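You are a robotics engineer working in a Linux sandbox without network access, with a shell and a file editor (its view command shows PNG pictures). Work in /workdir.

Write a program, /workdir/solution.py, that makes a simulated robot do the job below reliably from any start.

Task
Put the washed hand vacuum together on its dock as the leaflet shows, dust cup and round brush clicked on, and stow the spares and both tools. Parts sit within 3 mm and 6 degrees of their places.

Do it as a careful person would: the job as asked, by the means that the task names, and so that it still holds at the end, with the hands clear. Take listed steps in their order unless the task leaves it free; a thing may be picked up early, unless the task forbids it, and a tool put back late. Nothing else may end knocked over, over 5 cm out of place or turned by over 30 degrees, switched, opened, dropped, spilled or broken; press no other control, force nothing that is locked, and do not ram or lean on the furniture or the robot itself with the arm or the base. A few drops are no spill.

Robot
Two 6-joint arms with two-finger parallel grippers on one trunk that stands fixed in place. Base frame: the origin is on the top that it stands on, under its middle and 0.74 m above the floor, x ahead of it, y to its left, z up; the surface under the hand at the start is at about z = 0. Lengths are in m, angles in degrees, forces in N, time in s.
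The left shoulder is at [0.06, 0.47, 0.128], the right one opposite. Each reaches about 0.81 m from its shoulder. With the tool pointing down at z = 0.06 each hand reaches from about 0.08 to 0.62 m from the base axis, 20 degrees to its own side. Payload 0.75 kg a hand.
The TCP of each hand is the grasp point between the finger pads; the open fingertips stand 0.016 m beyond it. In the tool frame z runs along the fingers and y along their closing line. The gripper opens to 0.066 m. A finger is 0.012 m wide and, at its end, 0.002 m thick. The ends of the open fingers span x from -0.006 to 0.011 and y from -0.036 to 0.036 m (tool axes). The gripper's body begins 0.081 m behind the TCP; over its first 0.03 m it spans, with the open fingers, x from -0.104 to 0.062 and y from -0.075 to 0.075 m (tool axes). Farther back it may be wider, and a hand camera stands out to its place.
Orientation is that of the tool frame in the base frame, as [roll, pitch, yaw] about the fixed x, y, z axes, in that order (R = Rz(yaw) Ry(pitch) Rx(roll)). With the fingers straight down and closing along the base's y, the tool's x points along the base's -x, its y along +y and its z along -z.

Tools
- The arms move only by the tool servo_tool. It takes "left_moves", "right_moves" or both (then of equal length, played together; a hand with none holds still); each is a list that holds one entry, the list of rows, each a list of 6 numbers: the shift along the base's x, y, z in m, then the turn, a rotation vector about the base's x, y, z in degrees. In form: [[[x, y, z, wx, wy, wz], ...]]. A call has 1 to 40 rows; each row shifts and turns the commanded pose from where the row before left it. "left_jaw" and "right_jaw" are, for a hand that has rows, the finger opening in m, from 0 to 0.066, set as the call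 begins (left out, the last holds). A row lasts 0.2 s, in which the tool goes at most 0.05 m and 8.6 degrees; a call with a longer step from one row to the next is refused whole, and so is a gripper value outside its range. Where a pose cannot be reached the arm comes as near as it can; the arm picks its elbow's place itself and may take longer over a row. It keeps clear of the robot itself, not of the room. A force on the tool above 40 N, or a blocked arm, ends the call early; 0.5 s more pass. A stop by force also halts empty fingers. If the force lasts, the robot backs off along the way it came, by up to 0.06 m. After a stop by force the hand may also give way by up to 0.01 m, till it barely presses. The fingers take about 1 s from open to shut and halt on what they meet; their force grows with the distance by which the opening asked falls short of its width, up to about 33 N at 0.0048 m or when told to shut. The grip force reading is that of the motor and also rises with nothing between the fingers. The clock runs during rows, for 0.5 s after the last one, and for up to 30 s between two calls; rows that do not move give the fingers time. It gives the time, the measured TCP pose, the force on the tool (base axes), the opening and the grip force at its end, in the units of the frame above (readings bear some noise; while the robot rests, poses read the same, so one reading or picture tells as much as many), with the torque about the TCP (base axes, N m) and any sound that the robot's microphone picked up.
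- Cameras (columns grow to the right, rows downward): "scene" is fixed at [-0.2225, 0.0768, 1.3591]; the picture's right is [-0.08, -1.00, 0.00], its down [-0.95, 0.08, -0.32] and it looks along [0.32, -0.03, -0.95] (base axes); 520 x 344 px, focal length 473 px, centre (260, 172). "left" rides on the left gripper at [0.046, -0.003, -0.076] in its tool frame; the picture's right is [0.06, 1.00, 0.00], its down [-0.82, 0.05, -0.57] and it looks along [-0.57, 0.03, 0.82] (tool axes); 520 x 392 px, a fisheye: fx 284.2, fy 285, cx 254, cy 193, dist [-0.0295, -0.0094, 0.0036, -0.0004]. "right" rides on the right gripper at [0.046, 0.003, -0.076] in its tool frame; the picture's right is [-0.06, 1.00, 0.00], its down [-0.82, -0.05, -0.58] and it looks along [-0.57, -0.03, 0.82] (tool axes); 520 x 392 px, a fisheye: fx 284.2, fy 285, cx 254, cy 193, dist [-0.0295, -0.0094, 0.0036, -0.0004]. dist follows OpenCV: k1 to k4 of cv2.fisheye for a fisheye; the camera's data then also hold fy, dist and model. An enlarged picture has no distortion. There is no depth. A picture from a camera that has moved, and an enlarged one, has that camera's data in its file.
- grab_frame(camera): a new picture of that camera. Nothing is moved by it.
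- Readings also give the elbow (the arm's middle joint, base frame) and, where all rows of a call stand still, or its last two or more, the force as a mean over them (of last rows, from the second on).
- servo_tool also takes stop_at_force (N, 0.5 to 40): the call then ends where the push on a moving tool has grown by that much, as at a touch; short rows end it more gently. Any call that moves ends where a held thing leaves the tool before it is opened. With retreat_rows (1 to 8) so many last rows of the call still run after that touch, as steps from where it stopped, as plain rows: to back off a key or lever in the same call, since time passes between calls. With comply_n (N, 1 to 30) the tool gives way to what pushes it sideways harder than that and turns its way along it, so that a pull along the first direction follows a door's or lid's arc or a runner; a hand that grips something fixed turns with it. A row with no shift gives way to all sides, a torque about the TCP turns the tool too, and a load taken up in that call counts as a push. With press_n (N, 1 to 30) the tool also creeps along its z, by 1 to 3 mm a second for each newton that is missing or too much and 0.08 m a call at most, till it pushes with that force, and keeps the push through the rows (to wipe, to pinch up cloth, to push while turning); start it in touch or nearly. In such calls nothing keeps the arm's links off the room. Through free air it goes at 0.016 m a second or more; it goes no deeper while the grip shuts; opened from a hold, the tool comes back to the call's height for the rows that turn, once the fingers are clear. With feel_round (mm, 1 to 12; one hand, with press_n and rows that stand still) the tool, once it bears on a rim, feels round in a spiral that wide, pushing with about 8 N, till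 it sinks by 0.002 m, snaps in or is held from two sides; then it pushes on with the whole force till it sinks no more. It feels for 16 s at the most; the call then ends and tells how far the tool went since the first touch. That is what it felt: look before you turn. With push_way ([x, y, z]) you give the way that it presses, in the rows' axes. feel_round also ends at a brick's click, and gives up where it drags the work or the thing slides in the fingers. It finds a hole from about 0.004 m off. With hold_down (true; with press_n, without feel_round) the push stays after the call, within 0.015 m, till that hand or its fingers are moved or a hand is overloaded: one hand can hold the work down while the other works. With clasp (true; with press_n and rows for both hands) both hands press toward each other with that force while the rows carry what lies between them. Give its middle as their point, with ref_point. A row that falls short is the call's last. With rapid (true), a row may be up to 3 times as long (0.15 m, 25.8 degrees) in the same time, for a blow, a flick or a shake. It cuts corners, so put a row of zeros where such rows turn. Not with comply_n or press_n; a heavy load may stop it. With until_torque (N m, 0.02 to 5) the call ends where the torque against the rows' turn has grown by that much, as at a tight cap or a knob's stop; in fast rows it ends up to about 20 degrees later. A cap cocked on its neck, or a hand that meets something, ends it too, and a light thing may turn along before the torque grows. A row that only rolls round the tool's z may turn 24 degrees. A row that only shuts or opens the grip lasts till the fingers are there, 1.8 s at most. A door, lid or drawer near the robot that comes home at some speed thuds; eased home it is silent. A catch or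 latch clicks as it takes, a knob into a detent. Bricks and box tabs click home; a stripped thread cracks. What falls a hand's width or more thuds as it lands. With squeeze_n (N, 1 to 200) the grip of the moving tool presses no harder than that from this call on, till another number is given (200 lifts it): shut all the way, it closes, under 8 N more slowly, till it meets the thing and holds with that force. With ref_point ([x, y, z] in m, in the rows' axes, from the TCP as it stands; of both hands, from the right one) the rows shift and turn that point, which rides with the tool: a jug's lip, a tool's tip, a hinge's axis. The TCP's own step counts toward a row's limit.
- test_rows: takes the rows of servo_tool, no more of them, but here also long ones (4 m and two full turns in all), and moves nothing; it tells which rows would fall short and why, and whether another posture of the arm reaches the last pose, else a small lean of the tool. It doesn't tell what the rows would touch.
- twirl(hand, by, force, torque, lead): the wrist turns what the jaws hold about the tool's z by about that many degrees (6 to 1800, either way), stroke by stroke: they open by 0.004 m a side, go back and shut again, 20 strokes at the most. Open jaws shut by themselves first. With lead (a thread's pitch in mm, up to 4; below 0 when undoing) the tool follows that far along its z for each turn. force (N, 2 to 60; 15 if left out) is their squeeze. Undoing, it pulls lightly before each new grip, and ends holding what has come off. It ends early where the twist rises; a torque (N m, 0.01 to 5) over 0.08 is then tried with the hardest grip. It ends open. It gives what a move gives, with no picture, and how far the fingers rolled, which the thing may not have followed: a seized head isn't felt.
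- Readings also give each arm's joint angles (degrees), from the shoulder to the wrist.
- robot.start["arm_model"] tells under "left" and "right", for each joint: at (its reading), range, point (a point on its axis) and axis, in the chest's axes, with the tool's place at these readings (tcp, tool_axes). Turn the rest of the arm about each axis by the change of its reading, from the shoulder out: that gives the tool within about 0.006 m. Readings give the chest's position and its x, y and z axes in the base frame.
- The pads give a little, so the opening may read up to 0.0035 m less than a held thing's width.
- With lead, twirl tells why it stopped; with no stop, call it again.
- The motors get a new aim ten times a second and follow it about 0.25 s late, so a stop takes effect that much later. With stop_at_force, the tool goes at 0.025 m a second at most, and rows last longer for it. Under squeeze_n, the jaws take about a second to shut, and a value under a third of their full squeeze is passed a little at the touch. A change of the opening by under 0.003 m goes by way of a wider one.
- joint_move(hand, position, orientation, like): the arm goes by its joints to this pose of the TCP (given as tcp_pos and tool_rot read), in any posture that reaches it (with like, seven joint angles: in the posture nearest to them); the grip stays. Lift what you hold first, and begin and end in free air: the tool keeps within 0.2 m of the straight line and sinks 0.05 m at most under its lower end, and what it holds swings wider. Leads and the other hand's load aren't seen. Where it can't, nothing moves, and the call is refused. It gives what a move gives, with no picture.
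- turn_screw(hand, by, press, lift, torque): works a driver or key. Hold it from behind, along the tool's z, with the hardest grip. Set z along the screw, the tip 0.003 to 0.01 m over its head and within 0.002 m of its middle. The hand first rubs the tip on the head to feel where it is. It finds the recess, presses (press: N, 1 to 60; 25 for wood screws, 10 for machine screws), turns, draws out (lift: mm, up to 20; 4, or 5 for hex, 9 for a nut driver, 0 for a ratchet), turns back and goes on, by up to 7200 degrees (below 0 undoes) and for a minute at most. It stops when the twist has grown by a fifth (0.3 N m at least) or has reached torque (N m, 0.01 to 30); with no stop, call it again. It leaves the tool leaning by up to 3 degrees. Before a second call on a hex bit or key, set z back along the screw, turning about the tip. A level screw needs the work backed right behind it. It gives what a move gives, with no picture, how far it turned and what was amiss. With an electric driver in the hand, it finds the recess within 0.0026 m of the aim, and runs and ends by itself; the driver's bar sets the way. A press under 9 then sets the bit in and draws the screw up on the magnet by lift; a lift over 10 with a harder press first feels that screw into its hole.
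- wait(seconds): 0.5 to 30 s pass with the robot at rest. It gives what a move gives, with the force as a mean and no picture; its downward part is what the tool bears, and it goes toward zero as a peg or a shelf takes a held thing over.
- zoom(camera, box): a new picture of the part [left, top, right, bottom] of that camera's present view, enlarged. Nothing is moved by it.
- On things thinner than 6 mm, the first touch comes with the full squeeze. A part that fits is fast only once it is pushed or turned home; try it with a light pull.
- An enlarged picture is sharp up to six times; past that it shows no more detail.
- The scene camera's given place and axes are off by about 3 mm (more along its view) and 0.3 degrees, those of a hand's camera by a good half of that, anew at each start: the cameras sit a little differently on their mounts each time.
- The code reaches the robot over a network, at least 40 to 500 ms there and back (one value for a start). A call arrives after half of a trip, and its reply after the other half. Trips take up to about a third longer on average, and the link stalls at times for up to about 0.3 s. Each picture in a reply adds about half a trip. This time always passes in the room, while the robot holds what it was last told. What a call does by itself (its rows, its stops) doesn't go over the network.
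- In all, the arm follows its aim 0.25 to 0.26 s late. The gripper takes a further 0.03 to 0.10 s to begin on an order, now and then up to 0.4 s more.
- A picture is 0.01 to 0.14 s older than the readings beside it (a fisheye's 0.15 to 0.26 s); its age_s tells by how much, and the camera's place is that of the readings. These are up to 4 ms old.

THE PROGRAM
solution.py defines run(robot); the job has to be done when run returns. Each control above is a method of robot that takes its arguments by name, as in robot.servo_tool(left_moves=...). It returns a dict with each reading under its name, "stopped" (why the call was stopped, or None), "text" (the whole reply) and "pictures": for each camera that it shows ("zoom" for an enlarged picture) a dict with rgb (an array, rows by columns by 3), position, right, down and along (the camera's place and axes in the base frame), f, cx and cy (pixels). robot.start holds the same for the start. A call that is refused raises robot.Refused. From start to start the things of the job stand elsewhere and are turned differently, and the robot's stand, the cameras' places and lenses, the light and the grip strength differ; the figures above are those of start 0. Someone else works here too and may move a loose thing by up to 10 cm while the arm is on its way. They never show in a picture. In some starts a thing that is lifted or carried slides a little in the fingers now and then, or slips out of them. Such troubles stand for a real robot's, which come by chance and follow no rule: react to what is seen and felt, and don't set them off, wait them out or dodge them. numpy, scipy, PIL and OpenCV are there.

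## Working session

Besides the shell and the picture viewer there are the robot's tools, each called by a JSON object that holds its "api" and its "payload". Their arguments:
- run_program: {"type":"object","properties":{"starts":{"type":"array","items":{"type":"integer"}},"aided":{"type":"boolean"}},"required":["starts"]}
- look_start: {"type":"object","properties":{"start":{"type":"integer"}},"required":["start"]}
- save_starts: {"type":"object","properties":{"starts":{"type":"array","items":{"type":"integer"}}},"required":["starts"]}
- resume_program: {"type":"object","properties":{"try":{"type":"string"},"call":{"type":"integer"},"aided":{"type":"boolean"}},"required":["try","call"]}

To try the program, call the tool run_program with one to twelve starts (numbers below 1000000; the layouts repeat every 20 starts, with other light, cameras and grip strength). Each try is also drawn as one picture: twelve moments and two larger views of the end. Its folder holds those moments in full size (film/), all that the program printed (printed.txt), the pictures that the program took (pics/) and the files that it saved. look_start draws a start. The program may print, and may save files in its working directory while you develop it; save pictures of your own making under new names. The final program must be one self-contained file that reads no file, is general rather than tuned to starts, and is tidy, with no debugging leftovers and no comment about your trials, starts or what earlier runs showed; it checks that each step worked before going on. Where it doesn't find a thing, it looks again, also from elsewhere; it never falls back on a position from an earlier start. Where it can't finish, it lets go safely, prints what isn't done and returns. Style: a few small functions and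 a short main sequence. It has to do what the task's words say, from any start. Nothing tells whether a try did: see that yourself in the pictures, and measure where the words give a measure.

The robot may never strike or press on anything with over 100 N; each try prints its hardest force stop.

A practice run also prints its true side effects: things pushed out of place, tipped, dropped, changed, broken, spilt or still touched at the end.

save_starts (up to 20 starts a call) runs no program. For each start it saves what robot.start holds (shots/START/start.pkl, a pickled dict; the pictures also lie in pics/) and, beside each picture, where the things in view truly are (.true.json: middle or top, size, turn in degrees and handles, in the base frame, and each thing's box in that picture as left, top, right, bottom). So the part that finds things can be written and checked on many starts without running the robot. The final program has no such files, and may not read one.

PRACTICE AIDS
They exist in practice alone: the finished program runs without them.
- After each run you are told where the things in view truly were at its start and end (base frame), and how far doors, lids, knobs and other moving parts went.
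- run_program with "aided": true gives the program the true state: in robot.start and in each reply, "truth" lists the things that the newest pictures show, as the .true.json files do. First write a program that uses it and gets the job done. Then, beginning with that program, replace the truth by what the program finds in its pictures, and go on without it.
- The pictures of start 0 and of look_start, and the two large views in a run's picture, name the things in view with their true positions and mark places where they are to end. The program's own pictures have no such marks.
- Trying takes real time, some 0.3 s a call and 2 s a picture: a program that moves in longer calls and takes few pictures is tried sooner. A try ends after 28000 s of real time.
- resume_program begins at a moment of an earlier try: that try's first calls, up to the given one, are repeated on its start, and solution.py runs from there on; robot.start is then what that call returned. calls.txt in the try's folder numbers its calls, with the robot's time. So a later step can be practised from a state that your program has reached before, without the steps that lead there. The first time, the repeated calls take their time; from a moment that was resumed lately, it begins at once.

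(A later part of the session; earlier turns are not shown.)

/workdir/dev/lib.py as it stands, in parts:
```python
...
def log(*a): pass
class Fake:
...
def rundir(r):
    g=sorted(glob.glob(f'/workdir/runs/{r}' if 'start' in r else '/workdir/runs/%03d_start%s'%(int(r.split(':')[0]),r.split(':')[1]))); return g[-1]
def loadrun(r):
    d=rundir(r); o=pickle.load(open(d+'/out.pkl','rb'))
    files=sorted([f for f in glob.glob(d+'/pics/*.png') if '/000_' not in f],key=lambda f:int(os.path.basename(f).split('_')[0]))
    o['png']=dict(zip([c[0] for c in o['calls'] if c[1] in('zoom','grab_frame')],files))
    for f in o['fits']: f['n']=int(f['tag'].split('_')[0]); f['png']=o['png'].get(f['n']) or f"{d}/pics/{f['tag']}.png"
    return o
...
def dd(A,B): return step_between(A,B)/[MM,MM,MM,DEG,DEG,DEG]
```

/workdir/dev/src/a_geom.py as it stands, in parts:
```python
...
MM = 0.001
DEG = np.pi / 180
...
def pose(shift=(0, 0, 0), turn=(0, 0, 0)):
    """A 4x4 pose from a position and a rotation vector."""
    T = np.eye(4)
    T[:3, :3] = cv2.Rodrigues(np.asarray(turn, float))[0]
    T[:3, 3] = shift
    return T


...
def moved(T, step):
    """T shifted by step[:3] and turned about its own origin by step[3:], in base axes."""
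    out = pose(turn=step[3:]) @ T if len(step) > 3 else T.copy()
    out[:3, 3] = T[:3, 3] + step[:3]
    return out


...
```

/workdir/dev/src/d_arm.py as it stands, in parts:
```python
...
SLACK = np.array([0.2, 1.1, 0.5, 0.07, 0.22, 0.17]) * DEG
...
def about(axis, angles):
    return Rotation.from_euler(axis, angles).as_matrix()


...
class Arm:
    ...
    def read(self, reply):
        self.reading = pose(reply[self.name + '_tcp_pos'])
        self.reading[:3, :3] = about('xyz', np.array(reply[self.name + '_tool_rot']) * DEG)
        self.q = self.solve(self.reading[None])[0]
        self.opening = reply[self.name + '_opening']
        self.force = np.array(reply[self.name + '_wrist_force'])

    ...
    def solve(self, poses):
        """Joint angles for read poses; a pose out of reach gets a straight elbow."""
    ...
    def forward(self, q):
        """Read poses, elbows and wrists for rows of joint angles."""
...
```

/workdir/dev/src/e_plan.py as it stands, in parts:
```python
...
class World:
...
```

View /tmp/m.png

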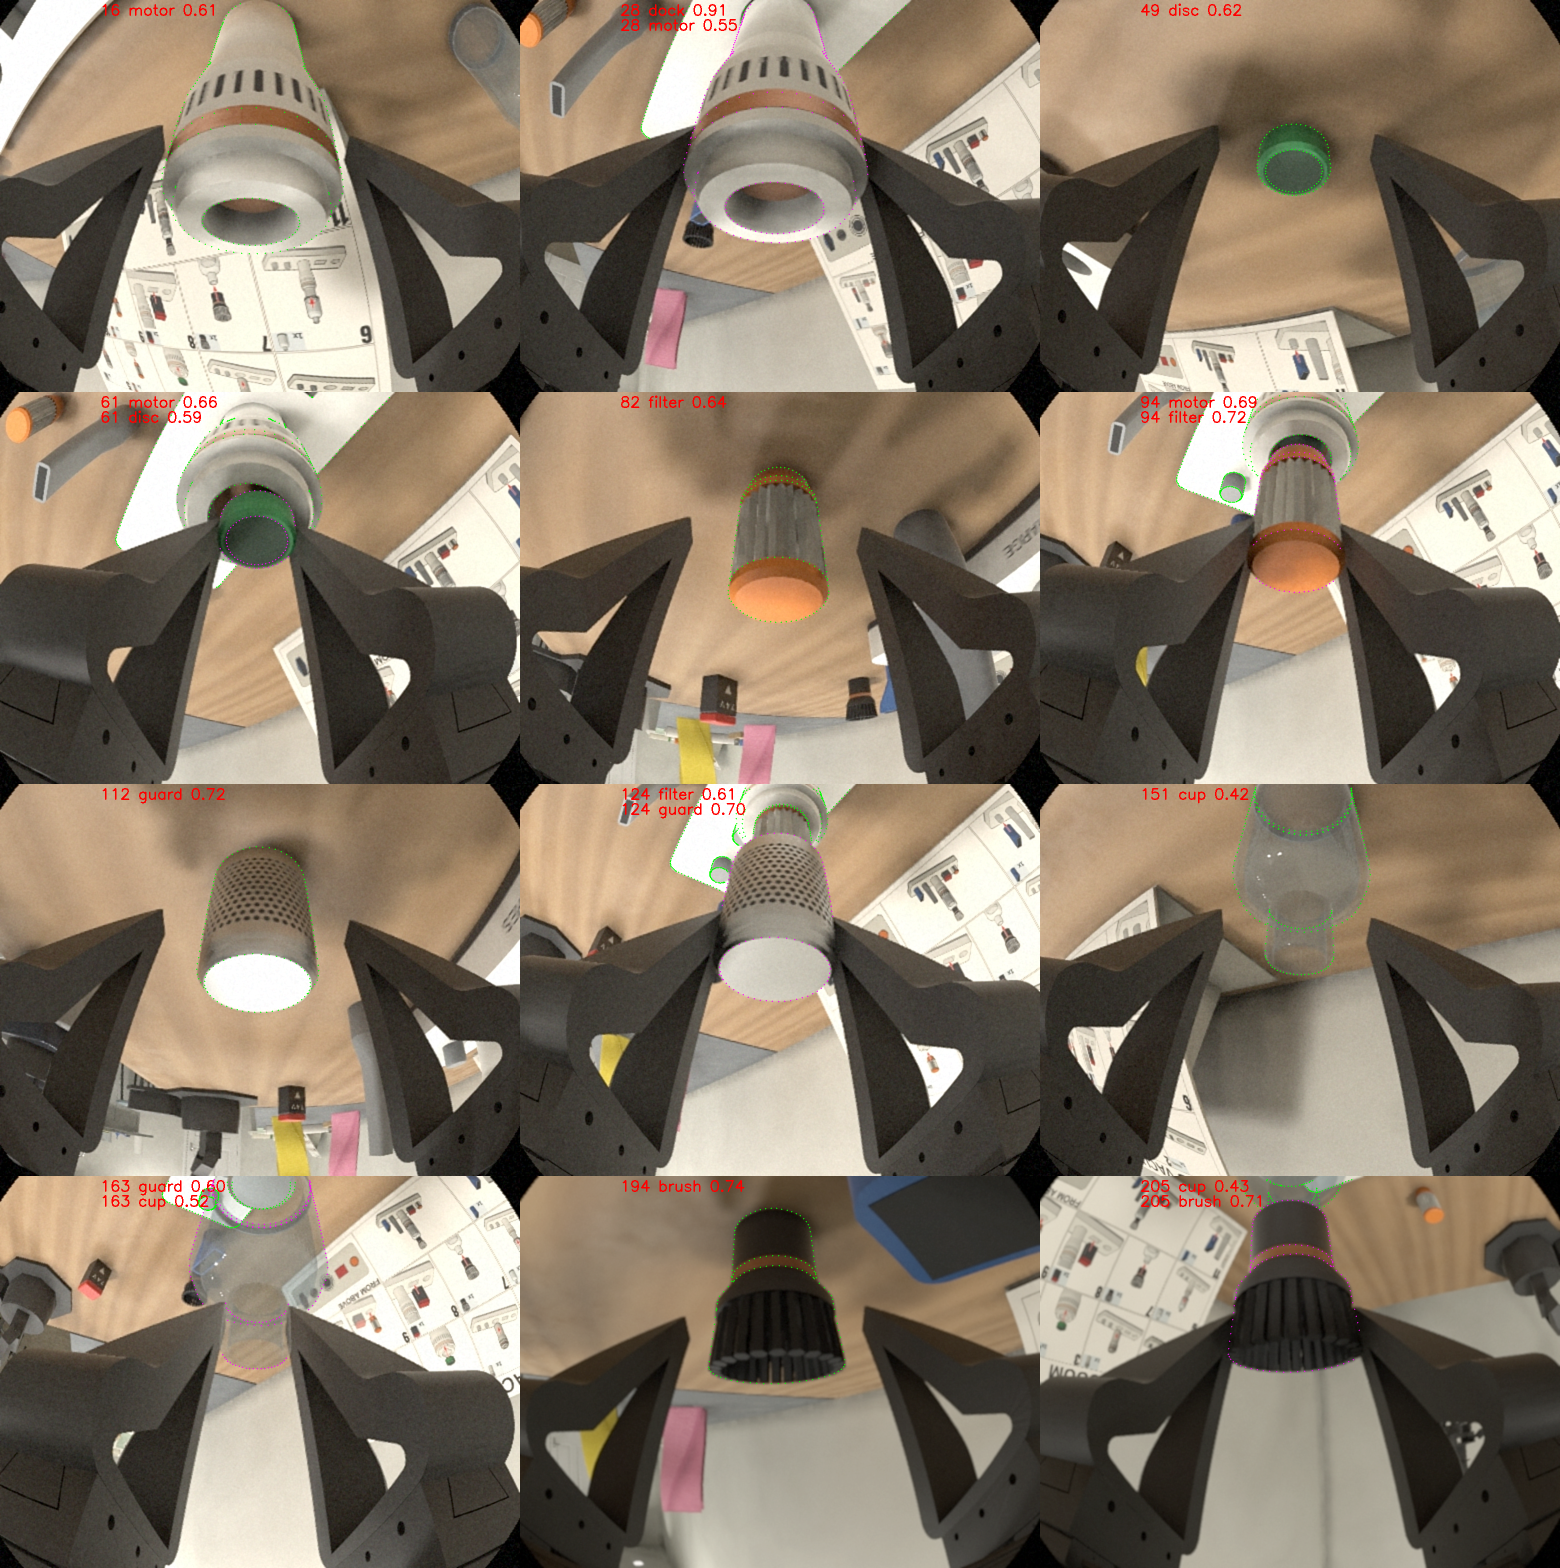

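```bash
cd /workdir; grep -v " way " runs/011_start7/log.txt | sed 's/  */ /g' | awk '$1>=205 && $1<=214' | cut -c1-150; grep -v " way " runs/011_start2/log.txt | sed 's/  */ /g' | cut -c1-150 | head -42;  grep -v " way " runs/011_start2/log.txt | sed 's/  */ /g' | cut -c1-150 | sed -n '/===== battery/,/ end /p;/===== uph/,/ end /p'
```

```text
205 t344 sight cup 0.43 92 [-1. -0.86 -1.12 0.44 -0.05 -0.37] [0.65 0.7 0.87 0.15 0.39 0.56]
205 t344 inhand 0.71 132 [-1.16 -2.29 -2.32 0.69 -0.17 -0.04]
205 t344 over [ 1.77 -1.08 20.92 0.13 0.07 0.46] [346.8 18.85 266.92] 0.10 brush xyz [348, 20, 266] yaw 31.0 tilt 1 foot 238
207 t348 down 19 [ 0.91 0.48 20.81 -0.02 -0.38 0.18] [5.7 8.5 9.4] brush xyz [347, 22, 266] yaw 31.0 tilt 1 foot 238
208 t349 down 15 [ 0.41 0.13 20.81 0.45 -0.59 0.17] [4.7 9.7 9.5] brush xyz [346, 21, 266] yaw 31.0 tilt 1 foot 238
209 t352 down 11 [ 4.13 2.04 20.22 1.46 -0.9 -0.33] [ 3.5 6. 18.6] brush xyz [349, 23, 266] yaw 30.0 tilt 2 foot 237
210 t355 down 7 [-0.68 1.53 5.12 -0.36 0.02 0.29] [0.6 2.6 6.8] brush xyz [340, 16, 255] yaw 22.0 tilt 37 foot 215
211 t356 down 3 [-0.1 1.2 5.11 0.31 -0.06 0.07] [ 5.9 10.4 9. ] brush xyz [341, 15, 255] yaw 21.0 tilt 37 foot 214
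212 t358 down -1 [ 0.33 0.48 4.61 0.69 -0.4 0.03] [ 5.2 11.2 9.5] brush xyz [341, 14, 255] yaw 21.0 tilt 37 foot 214
213 t361 down -5 [ 1.28 1.75 2.21 1.07 -0.56 -0.09] [0.3 0.3 7.9] brush xyz [341, 14, 253] yaw 18.0 tilt 41 foot 212
214 t361 in brush xyz [341, 14, 253] yaw 18.0 tilt 41 foot 212
5 t12 sight dock 0.75 685 [-3.74 -8.17 1.9 -2.74 -0.28 2.13] [0.14 0.12 0.23 0.14 0.24 0.06]
5 t12 error [ 7.08 0.01 1.31 2.74 0.28 -2.13]
8 t21 sight dock 0.61 778 [-0.35 3.83 0.15 0.68 -3.65 0.95] [0.12 0.16 0.29 0.13 0.26 0.05]
8 t21 error [10.38 -0.95 3.78 -0.68 3.65 -0.95]
9 t27 ===== motor ('left', 54, 10, np.float64(2.3), np.float64(2.3))
12 t31 sight motor 0.58 252 [-2.91 -1.44 4.39 -0.4 1.79 0.06] [0.28 0.29 0.33 0.16 0.14 1.79]
14 t33 sight motor 0.58 249 [ 1.07 -0.29 0.07 0.05 -0.08 0.05] [0.24 0.24 0.25 0.12 0.12 1.74]
15 t35 at [-2.79 0.25 0.85 0.32 0.5 -0.27]
16 t35 sight motor 0.58 246 [ 0.67 -0.48 -0.47 -0.05 -0.2 0.31] [0.19 0.19 0.13 0.1 0.09 1.67]
18 t37 at [ 0.46 -0.76 0.43 -0.37 -0.26 0.03] motor xyz [218, 276, 67] yaw 2.0 tilt 0 foot 0
19 t39 closed 53.70 23.90 [ 0.16 -0.46 0.33 -0.19 -0.14 -0.06]
21 t40 inhand 0.54 245 [-0.04 -0.01 0.09 -0.16 -0.07 0.72]
21 t40 lifted 53.70 [219.3 274.22 106.88] 0.70 motor xyz [220, 274, 107] yaw 2.0 tilt 1 foot 40
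23 t43 sight dock 0.90 92 [ 1.72 2.43 -0.87 0.49 -0.27 -0.18] [0.44 0.43 0.92 0.65 0.82 0.19]
23 t43 inhand 0.52 243 [ 1.71 2.42 -0.84 0.54 -0.27 -0.06]
23 t43 over [-1.4 -0.22 34.21 0.57 0.71 -0.16] [351.43 111.12 108.7 ] 0.90 motor xyz [350, 109, 108] yaw 2.0 tilt 1 foot 41
25 t44 sight dock 0.92 84 [ 0.21 0.12 -0.36 -0.04 0.12 0.08] [0.39 0.37 0.78 0.53 0.77 0.17]
25 t44 inhand 0.43 246 [ 0.34 1.31 0.55 1.12 -0.36 -0.02]
25 t44 over [-0.74 1.24 26.11 1.57 -0.1 -0.13] [351.15 111.42 100.58] 1.60 motor xyz [350, 109, 99] yaw 2.0 tilt 0 foot 32
27 t45 sight dock 0.88 82 [ 0.35 -0.05 0.28 0.05 -0.1 0.04] [0.36 0.4 0.74 0.49 0.7 0.18]
27 t45 inhand 0.45 244 [-0.61 -0.99 0.57 -0.38 0.04 -0.02]
27 t45 over [ 0.86 0.6 23.21 -0.16 0.37 -0.01] [353.29 112.79 97.71] 0.40 motor xyz [352, 111, 95] yaw 2.0 tilt 1 foot 28
29 t48 down 23 [-0.25 -2.83 26.29 -0.89 -0.34 -0.02] [ 6.2 -7.8 1.9] motor xyz [350, 109, 98] yaw 2.0 tilt 1 foot 31
30 t50 down 19 [ 1.08 -4.41 26. -1.45 -0.59 0.14] [ 1.4 -3.7 15. ] motor xyz [351, 108, 98] yaw 2.0 tilt 1 foot 31
31 t53 down 15 [ 1.7 -4.7 25.91 -1.73 -0.89 0.04] [ 2.6 -3.4 17.4] motor xyz [351, 108, 98] yaw 2.0 tilt 1 foot 31
32 t55 down 11 [ 2.49 -5.78 25.93 -1.96 -1.27 -0.04] [ 0.2 1.1 18.5] motor xyz [351, 108, 98] yaw 2.0 tilt 1 foot 31
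33 t58 down 7 [ 3.99 -8.06 25.99 -2.71 -1.74 -0.27] [-3.3 4.6 17.1] motor xyz [351, 107, 98] yaw 2.0 tilt 1 foot 31
34 t62 down 3 [ 4.19 -7.25 25.3 -2.85 -1.74 0.1 ] [-2.4 2.6 20.5] motor xyz [352, 108, 98] yaw 2.0 tilt 2 foot 31
35 t66 down -1 [ 5.06 -8.53 24.94 -3.08 -2.11 -0.07] [-2.8 3.8 22.3] motor xyz [352, 108, 98] yaw 2.0 tilt 1 foot 31
36 t70 down -5 [ 5.56 -11.51 22.31 -3.69 -2.26 -0.34] [-1.8 2.8 23.8] motor xyz [352, 106, 98] yaw 2.0 tilt 1 foot 31
37 t70 in motor xyz [352, 106, 98] yaw 2.0 tilt 1 foot 31
41 t75 end [352. 112. 74.5] 0.00 motor xyz [341, 139, 82] yaw 1.0 tilt 33 foot 7
41 t75 ===== disc ('right', 25, 30, np.float64(3.4), np.float64(4.8))
45 t85 sight disc 0.72 106 [ 3.73 -5.17 1.27 -1.7 1.47 0.06] [0.45 0.64 0.75 0.99 0.98 1.88]
47 t86 sight disc 0.69 106 [ 1.21 -0.21 0.43 -0.22 0.75 -0.14] [0.33 0.47 0.47 0.71 0.73 1.88]
48 t89 at [-3.92 3.18 0. -1.4 0.17 1.25]
49 t89 sight disc 0.64 108 [ 0.87 -0.35 0.5 0.31 0.75 0.12] [0.29 0.39 0.27 0.54 0.55 1.89]
52 t92 at [-3.83 3.05 -0.11 0.37 0.47 0.27] disc xyz [378, -139, 6] yaw 21.0 tilt 0 foot 0
53 t93 STOPPED stopped in row 1 (right hand): the force on the tool passed its limit at 40 N (the readings are from after the stop); the commanded pos
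53 t93 closed 37.40 0.10 [-2.03 -1.35 -0.51 -0.63 0.48 0.12]
55 t94 inhand 0.15 108 [-0.38 4.18 -1.97 -0.99 -0.61 -0.02]
55 t94 lifted 38.30 [ 380.35 -135.15 45.61] 0.70 disc xyz [376, -141, 6] yaw 20.0 tilt 0 foot 0
217 t293 ===== battery ('left', 30, 40, np.float64(3.5), np.float64(4.0))
221 t305 sight battery 0.85 126 [ 2.07 8.62 -5.89 1.57 1.52 0.95] [0.73 0.6 0.38 0.45 0.48 0.4 ]
223 t307 sight battery 0.79 139 [-0.96 -0.09 0.27 0.1 -0.22 0.26] [0.42 0.37 0.2 0.27 0.29 0.31]
224 t309 at [ 1.61 4.44 -9.59 1.46 0.1 -0. ]
225 t309 sight battery 0.68 174 [-0.5 -0.16 1.33 -0.09 -0.63 0.2 ] [0.13 0.13 0.06 0.14 0.14 0.33]
227 t311 at [ 0.33 0.23 -0.71 0.24 0.1 0.03] battery xyz [241, 102, 31] yaw 34.0 tilt 0 foot 0
228 t312 closed 29.40 23.90 [-0.07 -1.07 -0.31 -0.26 0. -0.06]
230 t314 inhand 0.76 163 [-0.2 -0.58 -0.27 0.69 -1.02 -0.15]
230 t314 lifted 29.40 [241.4 100.21 69.45] 1.50 battery xyz [242, 101, 70] yaw 34.0 tilt 0 foot 39
232 t323 sight dock 0.23 337 [ 0.08 1.58 -4.19 1.01 0.65 -0.96] [0.22 1.77 0.15 0.53 0.09 0.32]
232 t323 inhand 0.74 161 [ 0.32 -0.63 -0.22 -0.19 0.08 -0.25]
232 t323 over [-0.46 3.05 42.07 1.57 2.93 -0.8 ] [349.66 180.09 81.01] 3.30 battery xyz [343, 189, 74] yaw -88.0 tilt 5 foot 41
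234 t324 sight dock 0.27 292 [ -3.58 -7.37 -12.54 0.95 -0.21 -0.78] [0.25 1.75 0.14 0.47 0.1 0.34]
234 t324 inhand 0.68 161 [-0.03 0.33 0.44 0.12 0.03 0.1 ]
234 t324 over [ 3.85 -4.69 34.84 0.05 -0.12 0.2 ] [352.33 173.19 73.84] 0.10 battery xyz [345, 181, 67] yaw -87.0 tilt 3 foot 35
236 t326 sight dock 0.25 370 [ 7.65 -3.43 8.83 -1.15 0.03 0.26] [0.16 0.32 0.17 0.2 0.08 0.15]
236 t326 inhand 0.71 162 [-0.63 -0.46 -0.15 -0.15 0.4 -0.03]
236 t326 over [ 0.5 -5.57 30.94 -1.03 0.42 0.65] [349.27 172.89 69.93] 1.10 battery xyz [342, 181, 63] yaw -87.0 tilt 2 foot 32
238 t330 down 23 [ 1.77 -5.7 30.06 -1.26 -0.36 0.47] [-0.5 0.1 22.8] battery xyz [343, 180, 63] yaw -87.0 tilt 1 foot 32
239 t333 down 19 [ 2.5 -6.38 29.9 -1.63 -0.69 0.41] [-2.2 1.6 24.9] battery xyz [343, 180, 63] yaw -87.0 tilt 1 foot 32
240 t336 down 15 [ 3.32 -7.17 29.65 -2.22 -0.89 0.62] [ 0.8 -0.6 26.2] battery xyz [344, 180, 63] yaw -87.0 tilt 1 foot 32
241 t339 down 11 [ 4.36 -7.54 28.36 -2.21 -1.2 0.98] [-1.3 -0.4 26.1] battery xyz [344, 179, 63] yaw -87.0 tilt 1 foot 31
242 t342 down 7 [ 5.79 -8.01 27.62 -2.68 -1.62 1.19] [-0.5 0.3 29.7] battery xyz [345, 179, 63] yaw -87.0 tilt 2 foot 31
243 t346 down 3 [ 5.6 -8.32 24.23 -2.9 -1.5 1.45] [-1.1 -0.3 28.1] battery xyz [345, 179, 63] yaw -86.0 tilt 2 foot 31
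244 t350 down -1 [ 4.96 -8.14 20.21 -2.72 -1.26 1.47] [-1.7 0.5 25.8] battery xyz [345, 179, 63] yaw -86.0 tilt 1 foot 32
245 t354 down -5 [ 5.46 -7.94 15.5 -2.62 -1.26 1.57] [-3.5 0.3 25.9] battery xyz [345, 179, 63] yaw -86.0 tilt 1 foot 31
246 t354 in battery xyz [345, 179, 63] yaw -86.0 tilt 1 foot 31
250 t358 end [348.55 177.91 39. ] 0.00 battery xyz [369, 178, 47] yaw -86.0 tilt 90 foot 32
314 t446 ===== upholstery ('right', 56, 20, np.float64(2.8), np.float64(2.5))
317 t453 sight upholstery 0.25 269 [14.49 -1.9 2.39 -2.64 -1.33 3.65] [1.23 0.91 0.67 0.96 0.89 0.89]
319 t455 sight upholstery 0.20 271 [12.64 1.22 1.19 -1.44 -1. 2.16] [1.09 0.82 0.56 0.9 0.79 0.91]
320 t457 at [ -0.68 -3.5 -10.17 -1.32 -0.06 -0.18]
321 t457 sight upholstery 0.18 269 [-1.46 -5.25 -1.27 -1.95 -2.06 1.4 ] [0.59 0.57 0.19 0.61 0.52 0.88]
324 t460 at [-0.58 -0.7 -1.07 -0.09 0.33 -0.25] upholstery xyz [204, -163, 15] yaw -171.0 tilt 99 foot -6
325 t462 closed 0.00 17.30 [ 0.42 0.4 0.83 0.19 0.22 -0.24]
327 t463 inhand 0.07 85 [ 3.13 1.26 2.03 -0.27 1.97 -0.17]
327 t463 lifted 0.00 [251.7 -2.75 70.5 ] 0.10 upholstery xyz [204, -163, 15] yaw -171.0 tilt 99 foot -6
329 t469 sight dock 0.67 138 [-3.26 -0.65 -1.08 -0.33 -0.11 1.6 ] [0.5 0.41 0.95 0.5 0.12 0.25]
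329 t469 inhand 0.08 145 [ 1.36 -0.39 0.23 0.37 1.36 0.14]
329 t469 over [-2.4 0.37 38.97 -0.85 2.67 -1.5 ] [357.07 -3.05 100.94] 2.80 upholstery xyz [204, -163, 15] yaw -171.0 tilt 99 foot -6
331 t471 sight dock 0.73 129 [ 0.38 -0.11 -0.36 0.18 -0.05 0.01] [0.46 0.29 0.55 0.34 0.13 0.24]
331 t471 inhand 0.12 119 [ 2.17 0.81 0.92 -0.94 2.13 -0.29]
331 t471 over [-1.58 2.34 20.35 -0.92 1.05 -0.51] [357.04 -1.02 82.34] 1.40 upholstery xyz [204, -163, 15] yaw -171.0 tilt 99 foot -6
333 t472 sight dock 0.78 120 [-0.38 -0.23 -0.03 0.01 -0.02 0.08] [0.47 0.25 0.43 0.28 0.12 0.24]
333 t472 inhand 0.11 146 [ 0.21 -0.96 -0.11 -0.2 0.61 -0.27]
333 t472 over [-1.83 -0.51 14.79 -0.83 0.9 -0.25] [356.71 -3.92 76.78] 1.20 upholstery xyz [204, -163, 15] yaw -171.0 tilt 99 foot -6
335 t475 down 19 [ 0.08 0.44 19.08 0.11 -0.09 -0.11] [6.7 8.5 1.1] upholstery xyz [204, -163, 15] yaw -171.0 tilt 99 foot -6
336 t477 down 15 [-1.23 0.12 14.88 0. 0.09 -0.14] [1.4 1.3 3.5] upholstery xyz [204, -163, 15] yaw -171.0 tilt 99 foot -6
337 t478 down 11 [-1.63 -0.72 9.38 -0.21 0.36 -0.04] [1.9 3.1 3.4] upholstery xyz [204, -163, 15] yaw -171.0 tilt 99 foot -6
338 t479 down 7 [-1.23 -1.62 5.68 -0.21 0.36 -0.04] [-0.2 -0.2 2. ] upholstery xyz [204, -163, 15] yaw -171.0 tilt 99 foot -6
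339 t480 down 3 [-1.84 -1.71 1.98 -0.11 0.28 0.13] [0.5 0.5 1.5] upholstery xyz [204, -163, 15] yaw -171.0 tilt 99 foot -6
340 t482 down -1 [-2.03 -0.18 -0.92 0. 0.09 0.06] [-4.9 -6.7 -0.4] upholstery xyz [204, -163, 15] yaw -171.0 tilt 99 foot -6
341 t483 down -5 [ 0.06 0.58 -3.42 0.41 -0.16 0.16] [0.6 1.1 2.2] upholstery xyz [204, -163, 15] yaw -171.0 tilt 99 foot -6
342 t483 in upholstery xyz [204, -163, 15] yaw -171.0 tilt 99 foot -6
346 t488 end [358.07 -3.84 62. ] 0.00 upholstery xyz [204, -163, 15] yaw -171.0 tilt 99 foot -6
```

```bash
cd /workdir/dev; grep STOPPED ../runs/011_start2/log.txt; cat > /tmp/a.py <<'E'
import sys; sys.path.insert(0,'/workdir/dev')
from lib import *
np.set_printoptions(precision=2)
for st in range(6):
    s=Fake(st).start; print(s['left_tcp_pos'],s['left_tool_rot'],s['right_tcp_pos'],s['right_tool_rot'])
o=loadrun('11:7'); w=World(Fake(7)); arm=w.arms[0]
C=arm.reading.copy(); qc0=arm.q; q0=arm.q
for n,name,kw,r in o['calls']:
    if not(name=='servo_tool' and arm.name+'_moves' in kw): continue
    for row in kw[arm.name+'_moves'][0]: C=moved(C,np.array(row)*[1,1,1,DEG,DEG,DEG])
    arm.read(r); qc=arm.solve(C[None])[0]
    if n<32 or 73<n<135: print(n,len(kw['left_moves'][0]),'q',(arm.q/DEG).round().astype(int)[:3],'dq',((arm.q-q0)/DEG)[:5],'lead',((qc-arm.q)/DEG)[:5])
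    qc0=qc; q0=arm.q
E
python /tmp/a.py | sed 's/  */ /g'
```

```text
53 t93 STOPPED stopped in row 1 (right hand): the force on the tool passed its limit at 40 N (the readings are from after the stop); the commanded pose is now the measured one
[0.3379, 0.1059, 0.2213] [179.3, -0.4, 179.9] [0.3689, -0.1964, 0.2221] [-179.6, -0.6, 180.0]
[0.346, 0.0756, 0.221] [179.3, -0.5, 179.9] [0.3626, -0.2082, 0.2225] [-179.5, -0.5, 180.0]
[0.3198, 0.1531, 0.2583] [179.4, -0.5, 179.9] [0.3345, -0.1166, 0.221] [-179.3, -0.5, 180.0]
[0.3418, 0.0933, 0.2206] [179.3, -0.5, 179.9] [0.2978, -0.191, 0.2568] [-179.6, -0.4, 180.0]
[0.3378, 0.107, 0.2228] [179.3, -0.4, 179.9] [0.3148, -0.1623, 0.2467] [-179.5, -0.4, 180.0]
[0.2872, 0.0459, 0.2708] [179.4, -0.3, -180.0] [0.3623, -0.2088, 0.2224] [-179.7, -0.5, -180.0]
1 18 q [ 21 -10 95] dq [ 73.98 -43.32 51.63 -0.82 -9.49] lead [-1.29 -0.41 1.22 0.98 -1.16]
4 19 q [-58 32 56] dq [-79.3 41.76 -39.17 0.61 -1.61] lead [-0.33 0.27 0.11 1.17 -0.7 ]
6 19 q [ 20 -11 97] dq [ 78.28 -42.9 41.56 0.57 -2.47] lead [-0.73 -0.73 1.46 1.19 -1.18]
10 1 q [ 21 -11 98] dq [ 0.1 -0.28 0.37 0. 0.01] lead [-0.83 -0.46 1.09 1.19 -1.19]
11 16 q [-35 25 75] dq [-55.58 36.09 -22.46 2.14 -31.04] lead [-0.78 0.87 -0.76 1.59 -0.45]
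13 2 q [-35 27 74] dq [ 0.1 2.33 -0.91 -0.82 0.17] lead [-0.33 1.02 -0.89 1.22 -0.23]
15 8 q [-35 30 78] dq [ 0.06 2.76 3.56 -0.03 -6.61] lead [-0.32 1.31 -0.36 1.33 -0.38]
17 2 q [-35 30 78] dq [-0.37 0.35 -0.16 0.69 0.05] lead [-0.58 1.15 -1.26 1.38 -0.14]
18 2 q [-35 30 77] dq [ 0.16 -0.03 -0.25 0.06 -0.22] lead [-0.36 -1. -1.32 1.21 0.04]
19 2 q [-35 30 77] dq [-0.02 -0.02 -0.28 0. 0.2 ] lead [-0.5 -1.07 -1.1 1.21 0.01]
20 1 q [-35 30 77] dq [ 0.03 -0.1 -0. -0.18 -0. ] lead [-0.53 -0.97 -1.1 1.39 0.02]
21 4 q [-35 29 72] dq [-0.18 -1.04 -4.88 -0.16 6.91] lead [-0.57 -1.7 -1.4 1.28 0.04]
23 11 q [-57 34 61] dq [-22.04 4.6 -10.82 -2.56 5.68] lead [-0.58 0.22 -0.5 1.46 -0.98]
25 7 q [-57 34 63] dq [-0. 0.03 2.02 0. -1.95] lead [-0.59 -0.69 0.2 1.45 -0.85]
27 3 q [-57 34 65] dq [ 0.45 0.01 1.56 -0.05 -1.5 ] lead [-0.36 0.71 -0.41 1.44 -0.31]
29 2 q [-57 34 65] dq [-0.31 0.35 -0.42 0.45 0.35] lead [-0.5 0.34 -0.83 1.17 -0.48]
30 3 q [-57 34 65] dq [ 0.07 0.03 0.78 -0.34 -0.9 ] lead [-0.41 -1.08 -0.04 1.38 -0.73]
31 2 q [-57 34 66] dq [-0.01 -0.04 0.76 0.09 -0.94] lead [-0.57 -1.19 -0.23 1.45 -0.49]
74 8 q [-57 40 42] dq [ -0.01 0.08 -10.68 -0.2 11.08] lead [-0.46 -1.91 0.19 1.26 -0.88]
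76 1 q [-57 40 42] dq [ 0.01 -0.1 -0.05 -0.02 -0.05] lead [-0.47 -1.81 0.24 1.28 -0.84]
77 11 q [-78 30 78] dq [-20.79 -10.17 36.02 3.09 -31.54] lead [-0.8 1.49 -0.5 1.54 -0.49]
79 3 q [-79 33 80] dq [-0.49 2.95 1.72 1.42 -3.8 ] lead [-0.89 1.74 -0.79 1.87 -0.22]
81 8 q [-79 37 81] dq [-0.33 4.32 1.9 1.16 -6.92] lead [-0.53 1.53 -1.02 1.67 0.35]
83 2 q [-78 37 81] dq [ 0.53 -0.08 -0.18 -1.08 0.39] lead [-0.43 -1.06 -1.22 1.85 -0.15]
84 2 q [-78 37 81] dq [ 0.02 -0.29 -0.21 0.38 -0.23] lead [-0.45 -1.05 -1.27 1.5 -0.36]
85 2 q [-78 37 81] dq [-0.02 -0.03 -0.17 -0.05 -0.01] lead [-0.48 -1.02 -1.13 1.29 -0.3 ]
86 1 q [-78 36 81] dq [-0. -0.21 0.04 -0.29 -0.28] lead [-0.48 -0.81 -1.17 1.58 -0.01]
87 4 q [-79 33 78] dq [-0.02 -2.99 -3.03 -0.69 6.69] lead [-0.4 -0.9 -1.45 1.43 -0. ]
89 13 q [-57 29 62] dq [ 21.18 -4.54 -15.97 -6.11 15.09] lead [-0.2 -1.45 0.51 1.48 -1. ]
91 7 q [-57 32 59] dq [ 0.24 2.81 -2.69 0.28 3.4 ] lead [-0.22 0.67 -0.47 1.47 -0.65]
93 2 q [-57 30 62] dq [-0.31 -1.13 2.74 0.21 -3.25] lead [-0.58 -1.76 0.93 1.4 -1.15]
95 2 q [-57 30 62] dq [ 0.2 -0.18 0.16 -0.21 -0.07] lead [-0.12 -2. 1.41 0.98 -1.49]
96 3 q [-57 30 63] dq [ 0.08 -0.19 1.22 -0.12 -0.83] lead [-0.19 -1.77 0.89 1.11 -1.41]
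97 3 q [-57 30 64] dq [ 0.03 -0.15 0.7 -0.04 -0.75] lead [-0.22 -1.57 0.88 1.15 -1.4 ]
98 4 q [-57 30 65] dq [ 0.18 -0.01 1.39 -0.37 -1.35] lead [-0.4 -0.03 0.19 1.52 -0.79]
99 3 q [-57 30 66] dq [-0.27 -0. 0.14 0.19 -0.45] lead [-0.52 0.76 0.23 1.47 -1.07]
100 4 q [-57 30 66] dq [ 0.04 -0.09 0.61 0.07 -1.24] lead [-0.16 0.92 0.75 1.4 -0.57]
102 2 q [-57 30 66] dq [ 0.05 -0.01 0.03 -0.14 -0.01] lead [-0.33 0.34 0.7 1.48 -0.55]
103 1 q [-57 30 66] dq [-0.03 -0. 0.01 0.24 -0.03] lead [-0.3 0.35 0.69 1.24 -0.52]
104 8 q [-57 27 59] dq [ 0.08 -2.77 -7.13 -0.1 10.11] lead [-0.24 -1.77 0.05 1.22 -0.81]
106 1 q [-57 27 59] dq [ 0.07 0.03 -0.29 -0.15 0.17] lead [-0.31 -1.8 0.33 1.37 -0.98]
107 11 q [-70 10 106] dq [-12.9 -16.71 47.07 -10.06 -22.68] lead [-0.44 0.83 0.81 1.18 -1.72]
109 3 q [-69 11 110] dq [ 0.83 0.65 4.03 -2.42 -5.94] lead [-0.33 1.27 0.49 1.62 -2.06]
111 9 q [-70 17 112] dq [-0.57 5.77 2.53 -1.87 -8.24] lead [-0.59 1.5 0.17 1.41 -2.03]
113 2 q [-70 17 112] dq [-0.01 0.57 -0.53 -0.28 0.2 ] lead [-0.77 1.55 -0.74 1.98 -1.84]
114 2 q [-70 17 111] dq [-0.32 0.04 -0.55 0.36 -0.07] lead [-0.63 1.58 -0.69 1.87 -1.96]
115 2 q [-70 17 111] dq [ 0.22 0.07 -0.07 -0.32 0. ] lead [-0.45 1.53 -0.62 2.17 -1.97]
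116 1 q [-70 17 111] dq [ 0.08 -0.01 0.03 -0.05 -0.38] lead [-0.53 1.54 -0.65 2.22 -1.59]
117 4 q [-70 13 108] dq [-0.31 -4.78 -3.02 2.65 7.5 ] lead [-0.62 -0.45 -0.84 1.97 -1.01]
119 13 q [-57 34 47] dq [ 13.1 21.25 -61.71 11.59 38.99] lead [-0.46 0.19 -0.03 1.12 -0.79]
121 4 q [-57 34 50] dq [ 0.24 -0.28 3.24 -0.53 -2.52] lead [-0.2 -2.4 1.45 0.95 -1.39]
123 2 q [-57 33 50] dq [-0.39 -0.29 -0.29 0.73 0.7 ] lead [-0.44 -2.06 0.16 1.16 -0.79]
125 2 q [-57 33 50] dq [ 0.08 -0.25 0.38 -0.09 -0.42] lead [-0.13 -2.09 1.42 1.13 -1.24]
126 7 q [-57 33 52] dq [ 0.17 -0.05 1.77 -0.15 -1.2 ] lead [-0.3 -1.57 0.63 1.27 -0.88]
127 2 q [-57 33 53] dq [-0.03 -0.08 0.83 0.22 -0.68] lead [-0.54 -1.62 0.71 1.19 -1.02]
128 2 q [-57 33 54] dq [-0.12 -0.13 1.01 -0.04 -0.97] lead [-0.55 -1.58 0.58 1.11 -0.85]
129 2 q [-57 33 55] dq [ 0.17 -0.01 1.28 -0.25 -1.04] lead [-0.33 -0.84 0.21 1.34 -0.63]
130 3 q [-57 33 55] dq [-0.3 -0.1 0.31 0.39 -0.45] lead [-0.43 -0.43 -0.24 1.11 -0.99]
131 3 q [-57 33 57] dq [ 0.2 0.03 1.4 -0.33 -1.2 ] lead [-0.23 -0.06 0.21 1.28 -0.59]
132 3 q [-57 33 56] dq [ 0.04 0.01 -0.05 0.12 -0.38] lead [-0.26 -0.09 0.07 1.31 -0.99]
133 3 q [-57 33 58] dq [-0.03 -0.02 1.66 0.09 -1.15] lead [-0.36 -0.17 0.18 1.19 -0.6 ]
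134 3 q [-57 33 58] dq [-0.02 0.01 0.03 -0.04 -0.44] lead [-0.31 -0.1 -0.07 1.12 -0.94]
```

```bash
cd /workdir/dev; cat > an_model.py <<'E'
from lib import *
from scipy.optimize import least_squares
np.set_printoptions(precision=2)
def data(run,k):
    o=loadrun(run); w=World(Fake(int(run.split(':')[1])%20)); arm=w.arms[k]
    C=arm.reading.copy(); Cs=[C]; dts=[0.01]; obs=[]; t0=0; q0=arm.q.copy(); R0=arm.reading.copy()
    bad=set(); 
    for l in open(rundir(run)+'/log.txt'):
        p=l.split()
        if len(p)>3 and p[2] in('down','in','closed'): bad|={int(p[0])}
        if len(p)>3 and p[2]=='in': bad|={int(p[0])+1,int(p[0])+2}
    for n,name,kw,r in o['calls']:
        if 't' not in r or arm.name+'_tcp_pos' not in r: continue
        if r['stopped']: break
        rows=kw.get(arm.name+'_moves',[[]])[0]
        gap=max(0.01,r['t']-t0-0.2*len(rows)-0.3); t0=r['t']
        Cs.append(C); dts.append(gap)
        for row in rows: C=moved(C,np.array(row)*[1,1,1,DEG,DEG,DEG]); Cs.append(C); dts.append(0.2)
        Cs.append(C); dts.append(0.3); arm.read(r)
        if n not in bad and (len(rows) or name=='wait'): obs.append((len(Cs)-1,arm.reading.copy(),n))
    return arm,np.array(Cs),np.array(dts),obs,q0,R0
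def sim(p,d):
    arm,Cs,dts,obs,q0,R0=d
    C=Cs.copy(); C[:,:3,3]+=p[:3]*MM; C[:,:3,:3]=C[:,:3,:3]@pose(turn=p[3:6]*DEG)[:3,:3]
    c=arm.solve(C); s1,s2,s3=np.sin(c[:,1]),np.sin(c[:,1]+c[:,2]),np.sin(c[:,1]+c[:,2]+c[:,4])
    g=np.zeros_like(c); g[:,1]=0.6*s1+0.4*s2+0.1*s3; g[:,2]=s2+0.25*s3; g[:,4]=s3
    cen=c+g*np.array([0,p[12],p[13],0,p[14],0])*DEG
    b=(abs(p[6:12])+abs(g)*np.array([0,p[15],p[16],0,p[17],0]))*DEG
    q=q0.copy(); Q=[]; cr=1-np.exp(-dts[:,None]*abs(p[[18,19,19,18,18,18]])); lag=1-np.exp(-dts/abs(p[20]))
    for i in range(len(c)):
        e=cen[i]-q; over=e-np.clip(e,-b[i],b[i]); q=q+over*lag[i]+(e-over)*cr[i]; Q.append(q)
    P=arm.forward(np.array(Q)[[o[0] for o in obs]])[0]
    return np.array([dd(A,o[1]) for A,o in zip(P,obs)])
if __name__=='__main__':
  for run,k in (('9:7',0),('9:7',1),('9:2',0),('9:2',1),('11:7',0),('11:7',1),('10:2',0)):
    d=data(run,k); p0=np.r_[np.zeros(6),SLACK/DEG,np.zeros(6),0.02,0.02,0.15]
    r=least_squares(lambda p:np.r_[(sim(p,d)*[1,1,1,2,2,2]).ravel(),(p-p0)*np.r_[[.03]*3,[.3]*9,[.5]*6,1,1,1]],p0,loss='soft_l1',max_nfev=15); p=r.x; e=sim(p,d)
    print(run,k,len(e),'off',p[:6],'b',p[6:12],'sag',p[12:15],'bg',p[15:18],'creep',p[18:].round(3).tolist(),'rms',np.median(abs(e),0)*1.48)
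    print('   cmd0',Rotation.from_matrix(d[5][:3,:3]@pose(turn=p[3:6]*DEG)[:3,:3]).as_euler('xyz',degrees=True))
E
time python an_model.py | sed 's/  */ /g'
```

```text
9:7 0 36 off [-1.59 1.88 7.67 1.07 -0.54 0. ] b [0.16 0.49 1.21 0.04 0.34 0.11] sag [1.69 0.22 0.31] bg [ 0.96 -0.64 -0.38] creep [0.058, 0.057, 0.114] rms [0.88 0.54 0.85 0.18 0.14 0.11]
 cmd0 [-179.43 0.04 179.9 ]
9:7 1 36 off [-0.54 -0.15 5.68 -0.89 -0.55 -0.09] b [0.17 0.37 0.08 0.14 0.14 0.2 ] sag [1.85 0.19 0.4 ] bg [1.2 0.45 0.11] creep [0.017, 0.047, 0.135] rms [0.71 0.37 0.74 0.16 0.13 0.14]
 cmd0 [ 179.61 0.15 -179.91]
9:2 0 36 off [-1.43 1.18 6.07 0.89 -0.6 -0.03] b [0.16 0.52 0.81 0.06 0.28 0.18] sag [1.46 0.41 0.24] bg [ 0.82 -0.28 -0.33] creep [0.094, 0.149, 0.125] rms [0.87 0.44 1.18 0.12 0.14 0.15]
 cmd0 [-179.71 0.1 179.93]
9:2 1 36 off [-1.07 -0.31 11.22 -1.09 -1. -0.07] b [ 0.22 0.43 0.73 0.06 -0.01 0.18] sag [2.12 0.33 0.59] bg [ 0.99 -0.27 0.14] creep [0.368, 0.183, 0.127] rms [0.87 0.88 0.87 0.11 0.1 0.15]
 cmd0 [ 179.61 0.5 -179.93]
11:7 0 83 off [-0.87 0.71 11.19 0.95 -0.87 0.07] b [0.13 0.46 0.38 0.14 0.2 0.09] sag [1.84 0.62 0.1 ] bg [ 1. 0.08 -0.19] creep [0.051, 0.083, 0.206] rms [0.82 0.73 1.1 0.15 0.15 0.17]
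 cmd0 [-179.55 0.37 179.83]
11:7 1 40 off [ 0.02 -0.26 6.83 -0.83 -0.54 -0.1 ] b [0.13 0.55 0.28 0.11 0.13 0.16] sag [ 1.67 0.37 -0.09] bg [0.82 0.25 0.22] creep [0.008, 0.011, 0.204] rms [0.9 0.72 0.59 0.2 0.16 0.16]
 cmd0 [ 179.67 0.14 -179.9 ]
10:2 0 232 off [ 0.61 -1.27 -0.01 0.93 0.23 -0.02] b [0.27 1.13 0.88 0.24 0.34 0.12] sag [-0.31 1.23 -1.29] bg [-0.08 -0.6 -0.31] creep [0.357, -0.013, 0.152] rms [0.48 0.56 0.88 0.2 0.16 0.08]
 cmd0 [-179.67 -0.73 179.92]
real	0m18.811s
user	0m20.943s
sys	0m0.213s
```

```bash
cd /workdir/dev; cat > /tmp/a.py <<'E'
import sys; sys.path.insert(0,'/workdir/dev')
from lib import *
np.set_printoptions(precision=2)
o=loadrun('10:7'); arm=World(Fake(7)).arms[0]
C=arm.reading.copy(); C[:3,:3]=about('xyz',[np.pi,0,np.pi])
for n,name,kw,r in o['calls'][1:]:
    if name=='servo_tool':
        for row in kw['left_moves'][0]: C=moved(C,np.array(row)*[1,1,1,DEG,DEG,DEG])
        continue
    if 140<n<215: print(n,C[:3,3]*1000,Rotation.from_matrix(C[:3,:3]).as_euler('xyz',degrees=True),np.array(r['left_tcp_pos'])*1000,r['left_tool_rot'],r['left_joint angles'][3:],r['left_wrist_force'])
E
python /tmp/a.py | sed 's/  */ /g'
```

```text
141 [304.34 43.89 140.71] [-179.55 16.94 119.72] [302.8 45.4 142.8] [-179.1, 16.3, 119.5] [86.4, 1.2, 61.3, -1.3] [1.7, -4.1, 3.1]
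143 [306.97 45.44 140.67] [179.43 16.93 119.2 ] [304.3 46.7 142.4] [-179.8, 16.2, 119.2] [86.5, 0.6, 61.3, -1.3] [0.2, -0.9, 1.1]
145 [307.24 45.59 140.67] [179.33 16.92 119.15] [304.4 46.8 142.2] [-179.8, 16.2, 119.2] [86.5, 0.5, 61.3, -1.3] [-0.8, 2.1, -0.5]
147 [307.5 45.74 140.66] [179.23 16.92 119.1 ] [304.4 47.2 142. ] [-179.8, 16.1, 119.2] [86.5, 0.5, 61.3, -1.3] [0.8, -1.4, 1.0]
149 [307.77 45.9 140.66] [179.13 16.92 119.05] [304.5 47.3 141.8] [-179.8, 16.1, 119.2] [86.6, 0.5, 61.2, -1.3] [-1.3, 0.7, 0.9]
151 [308.03 46.05 140.66] [179.02 16.92 119. ] [306.1 48.3 141.4] [179.6, 16.0, 119.0] [86.6, -0.1, 61.3, -1.2] [0.5, 0.2, -0.1]
153 [307.76 45.9 140.66] [179.13 16.92 119.05] [305.8 48.5 141.5] [179.6, 15.8, 119.0] [86.5, -0.1, 61.5, -1.1] [-2.3, 4.1, -1.1]
155 [307.5 45.74 140.66] [179.23 16.92 119.1 ] [305.9 47.5 141.7] [179.7, 16.2, 119.1] [86.5, 0.0, 61.2, -1.1] [1.7, -2.8, 1.1]
157 [307.24 45.59 140.66] [179.33 16.92 119.15] [305.9 47.6 141. ] [179.7, 16.1, 119.1] [86.6, 0.0, 61.1, -1.1] [1.5, -2.0, 0.5]
159 [306.97 45.44 140.66] [179.43 16.93 119.2 ] [305.7 47.7 140.7] [179.7, 16.1, 119.1] [86.7, 0.0, 61.1, -1.1] [1.2, -1.2, 0.5]
161 [306.71 45.28 140.66] [179.53 16.93 119.26] [304.8 47.5 140.8] [-180.0, 16.0, 119.2] [86.7, 0.3, 61.2, -1.1] [-0.6, 0.6, -0.7]
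163 [306.45 45.13 140.66] [179.63 16.93 119.31] [304.8 47.5 140.8] [-180.0, 16.0, 119.2] [86.7, 0.3, 61.3, -1.1] [0.0, -0.4, -0.9]
165 [306.18 44.98 140.66] [179.74 16.93 119.36] [304.7 47.5 140.8] [-180.0, 15.9, 119.2] [86.6, 0.3, 61.3, -1.1] [-0.1, 0.3, -0.5]
167 [305.92 44.82 140.66] [179.84 16.93 119.41] [304.6 47.3 141. ] [-180.0, 16.0, 119.2] [86.6, 0.3, 61.3, -1.1] [-0.3, 2.3, -1.8]
169 [305.65 44.67 140.67] [179.94 16.93 119.46] [304.4 47.1 141.2] [-180.0, 16.0, 119.1] [86.5, 0.3, 61.3, -1.1] [-0.8, 2.4, -1.0]
171 [305.92 44.82 140.66] [179.84 16.93 119.41] [303.9 46.8 141.1] [-179.8, 15.9, 119.2] [86.5, 0.5, 61.4, -1.1] [-0.5, -0.5, -0.3]
173 [306.18 44.98 140.66] [179.74 16.93 119.36] [303.8 46.8 141. ] [-179.8, 15.9, 119.2] [86.5, 0.5, 61.4, -1.1] [-0.3, -0.3, 0.1]
175 [306.45 45.13 140.66] [179.63 16.93 119.31] [303.9 46.7 141.1] [-179.8, 15.9, 119.2] [86.5, 0.5, 61.4, -1.2] [-0.5, 1.8, -0.4]
177 [306.71 45.28 140.66] [179.53 16.93 119.26] [304.3 46.7 140.8] [-180.0, 16.1, 119.1] [86.6, 0.3, 61.1, -1.2] [2.6, -3.2, 1.9]
179 [306.97 45.44 140.66] [179.43 16.93 119.21] [304.3 46.9 140.4] [-180.0, 16.1, 119.1] [86.7, 0.3, 61.0, -1.2] [0.7, -2.8, 1.7]
181 [307.24 45.59 140.66] [179.33 16.93 119.15] [304.5 47.1 140. ] [-180.0, 16.1, 119.1] [86.7, 0.3, 61.0, -1.2] [1.0, -2.2, 1.2]
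183 [307.5 45.74 140.66] [179.23 16.92 119.1 ] [304.5 47.3 139.7] [180.0, 16.0, 119.1] [86.8, 0.3, 61.0, -1.2] [0.5, -1.3, 0.7]
185 [307.76 45.9 140.65] [179.13 16.92 119.05] [304.7 47.6 139.7] [180.0, 16.0, 119.1] [86.8, 0.3, 61.0, -1.2] [0.1, 0.4, -0.8]
187 [308.03 46.05 140.65] [179.02 16.92 119. ] [304.8 47.9 139.5] [180.0, 16.0, 119.1] [86.9, 0.3, 61.0, -1.2] [1.3, -2.6, 0.8]
189 [305.98 49.53 139.54] [179.05 15.72 119. ] [303.5 52.7 138.3] [179.6, 14.5, 119.1] [86.8, -0.1, 62.5, -1.0] [-1.8, 3.7, -1.8]
191 [305.78 49.88 139.44] [179.06 15.6 119. ] [303.6 52.3 138.8] [179.6, 14.6, 119.1] [86.8, -0.2, 62.5, -1.0] [-0.5, 2.8, -1.3]
193 [305.58 50.23 139.33] [179.06 15.48 119. ] [303.5 52.4 138.7] [179.6, 14.6, 119.1] [86.8, -0.2, 62.5, -1.0] [2.1, -2.2, 1.5]
195 [305.37 50.58 139.23] [179.06 15.36 119. ] [303.4 52.6 138.5] [179.6, 14.5, 119.1] [86.8, -0.2, 62.5, -1.0] [1.1, -1.3, -0.2]
197 [305.17 50.93 139.12] [179.06 15.24 119. ] [303.3 52.6 138.4] [179.6, 14.5, 119.1] [86.9, -0.2, 62.5, -1.0] [1.5, -0.4, 1.7]
199 [305.37 50.58 139.23] [179.06 15.36 119. ] [303.3 52.7 138.3] [179.6, 14.5, 119.0] [86.9, -0.2, 62.5, -1.0] [0.5, -0.6, 0.3]
201 [305.58 50.23 139.33] [179.06 15.48 119. ] [303.3 52.7 138.4] [179.6, 14.5, 119.0] [86.9, -0.2, 62.5, -1.0] [-0.7, -0.7, 0.6]
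203 [305.78 49.88 139.44] [179.06 15.6 119. ] [303.4 52.6 138.6] [179.5, 14.5, 119.0] [86.8, -0.2, 62.5, -1.0] [0.4, 0.4, -0.3]
205 [305.98 49.53 139.54] [179.05 15.72 119. ] [303.4 52.4 139. ] [179.5, 14.6, 119.0] [86.7, -0.2, 62.5, -1.0] [-1.7, 4.1, -2.3]
207 [306.19 49.18 139.65] [179.05 15.84 119. ] [303.4 51.8 139.6] [179.5, 14.6, 119.0] [86.6, -0.2, 62.6, -1.0] [-2.4, 2.2, -1.6]
209 [306.39 48.83 139.76] [179.05 15.96 119. ] [303.4 51.4 139.9] [179.7, 14.8, 119.0] [86.6, 0.0, 62.5, -1.1] [0.0, 0.9, 0.3]
211 [306.59 48.48 139.86] [179.05 16.08 118.99] [303.6 51.4 139.9] [179.7, 14.8, 119.0] [86.6, 0.0, 62.4, -1.2] [-1.1, 0.3, 0.4]
213 [306.79 48.13 139.97] [179.04 16.2 118.99] [303.8 51.3 139.9] [179.7, 14.8, 119.1] [86.6, 0.0, 62.4, -1.2] [-0.1, 0.6, 0.7]
```

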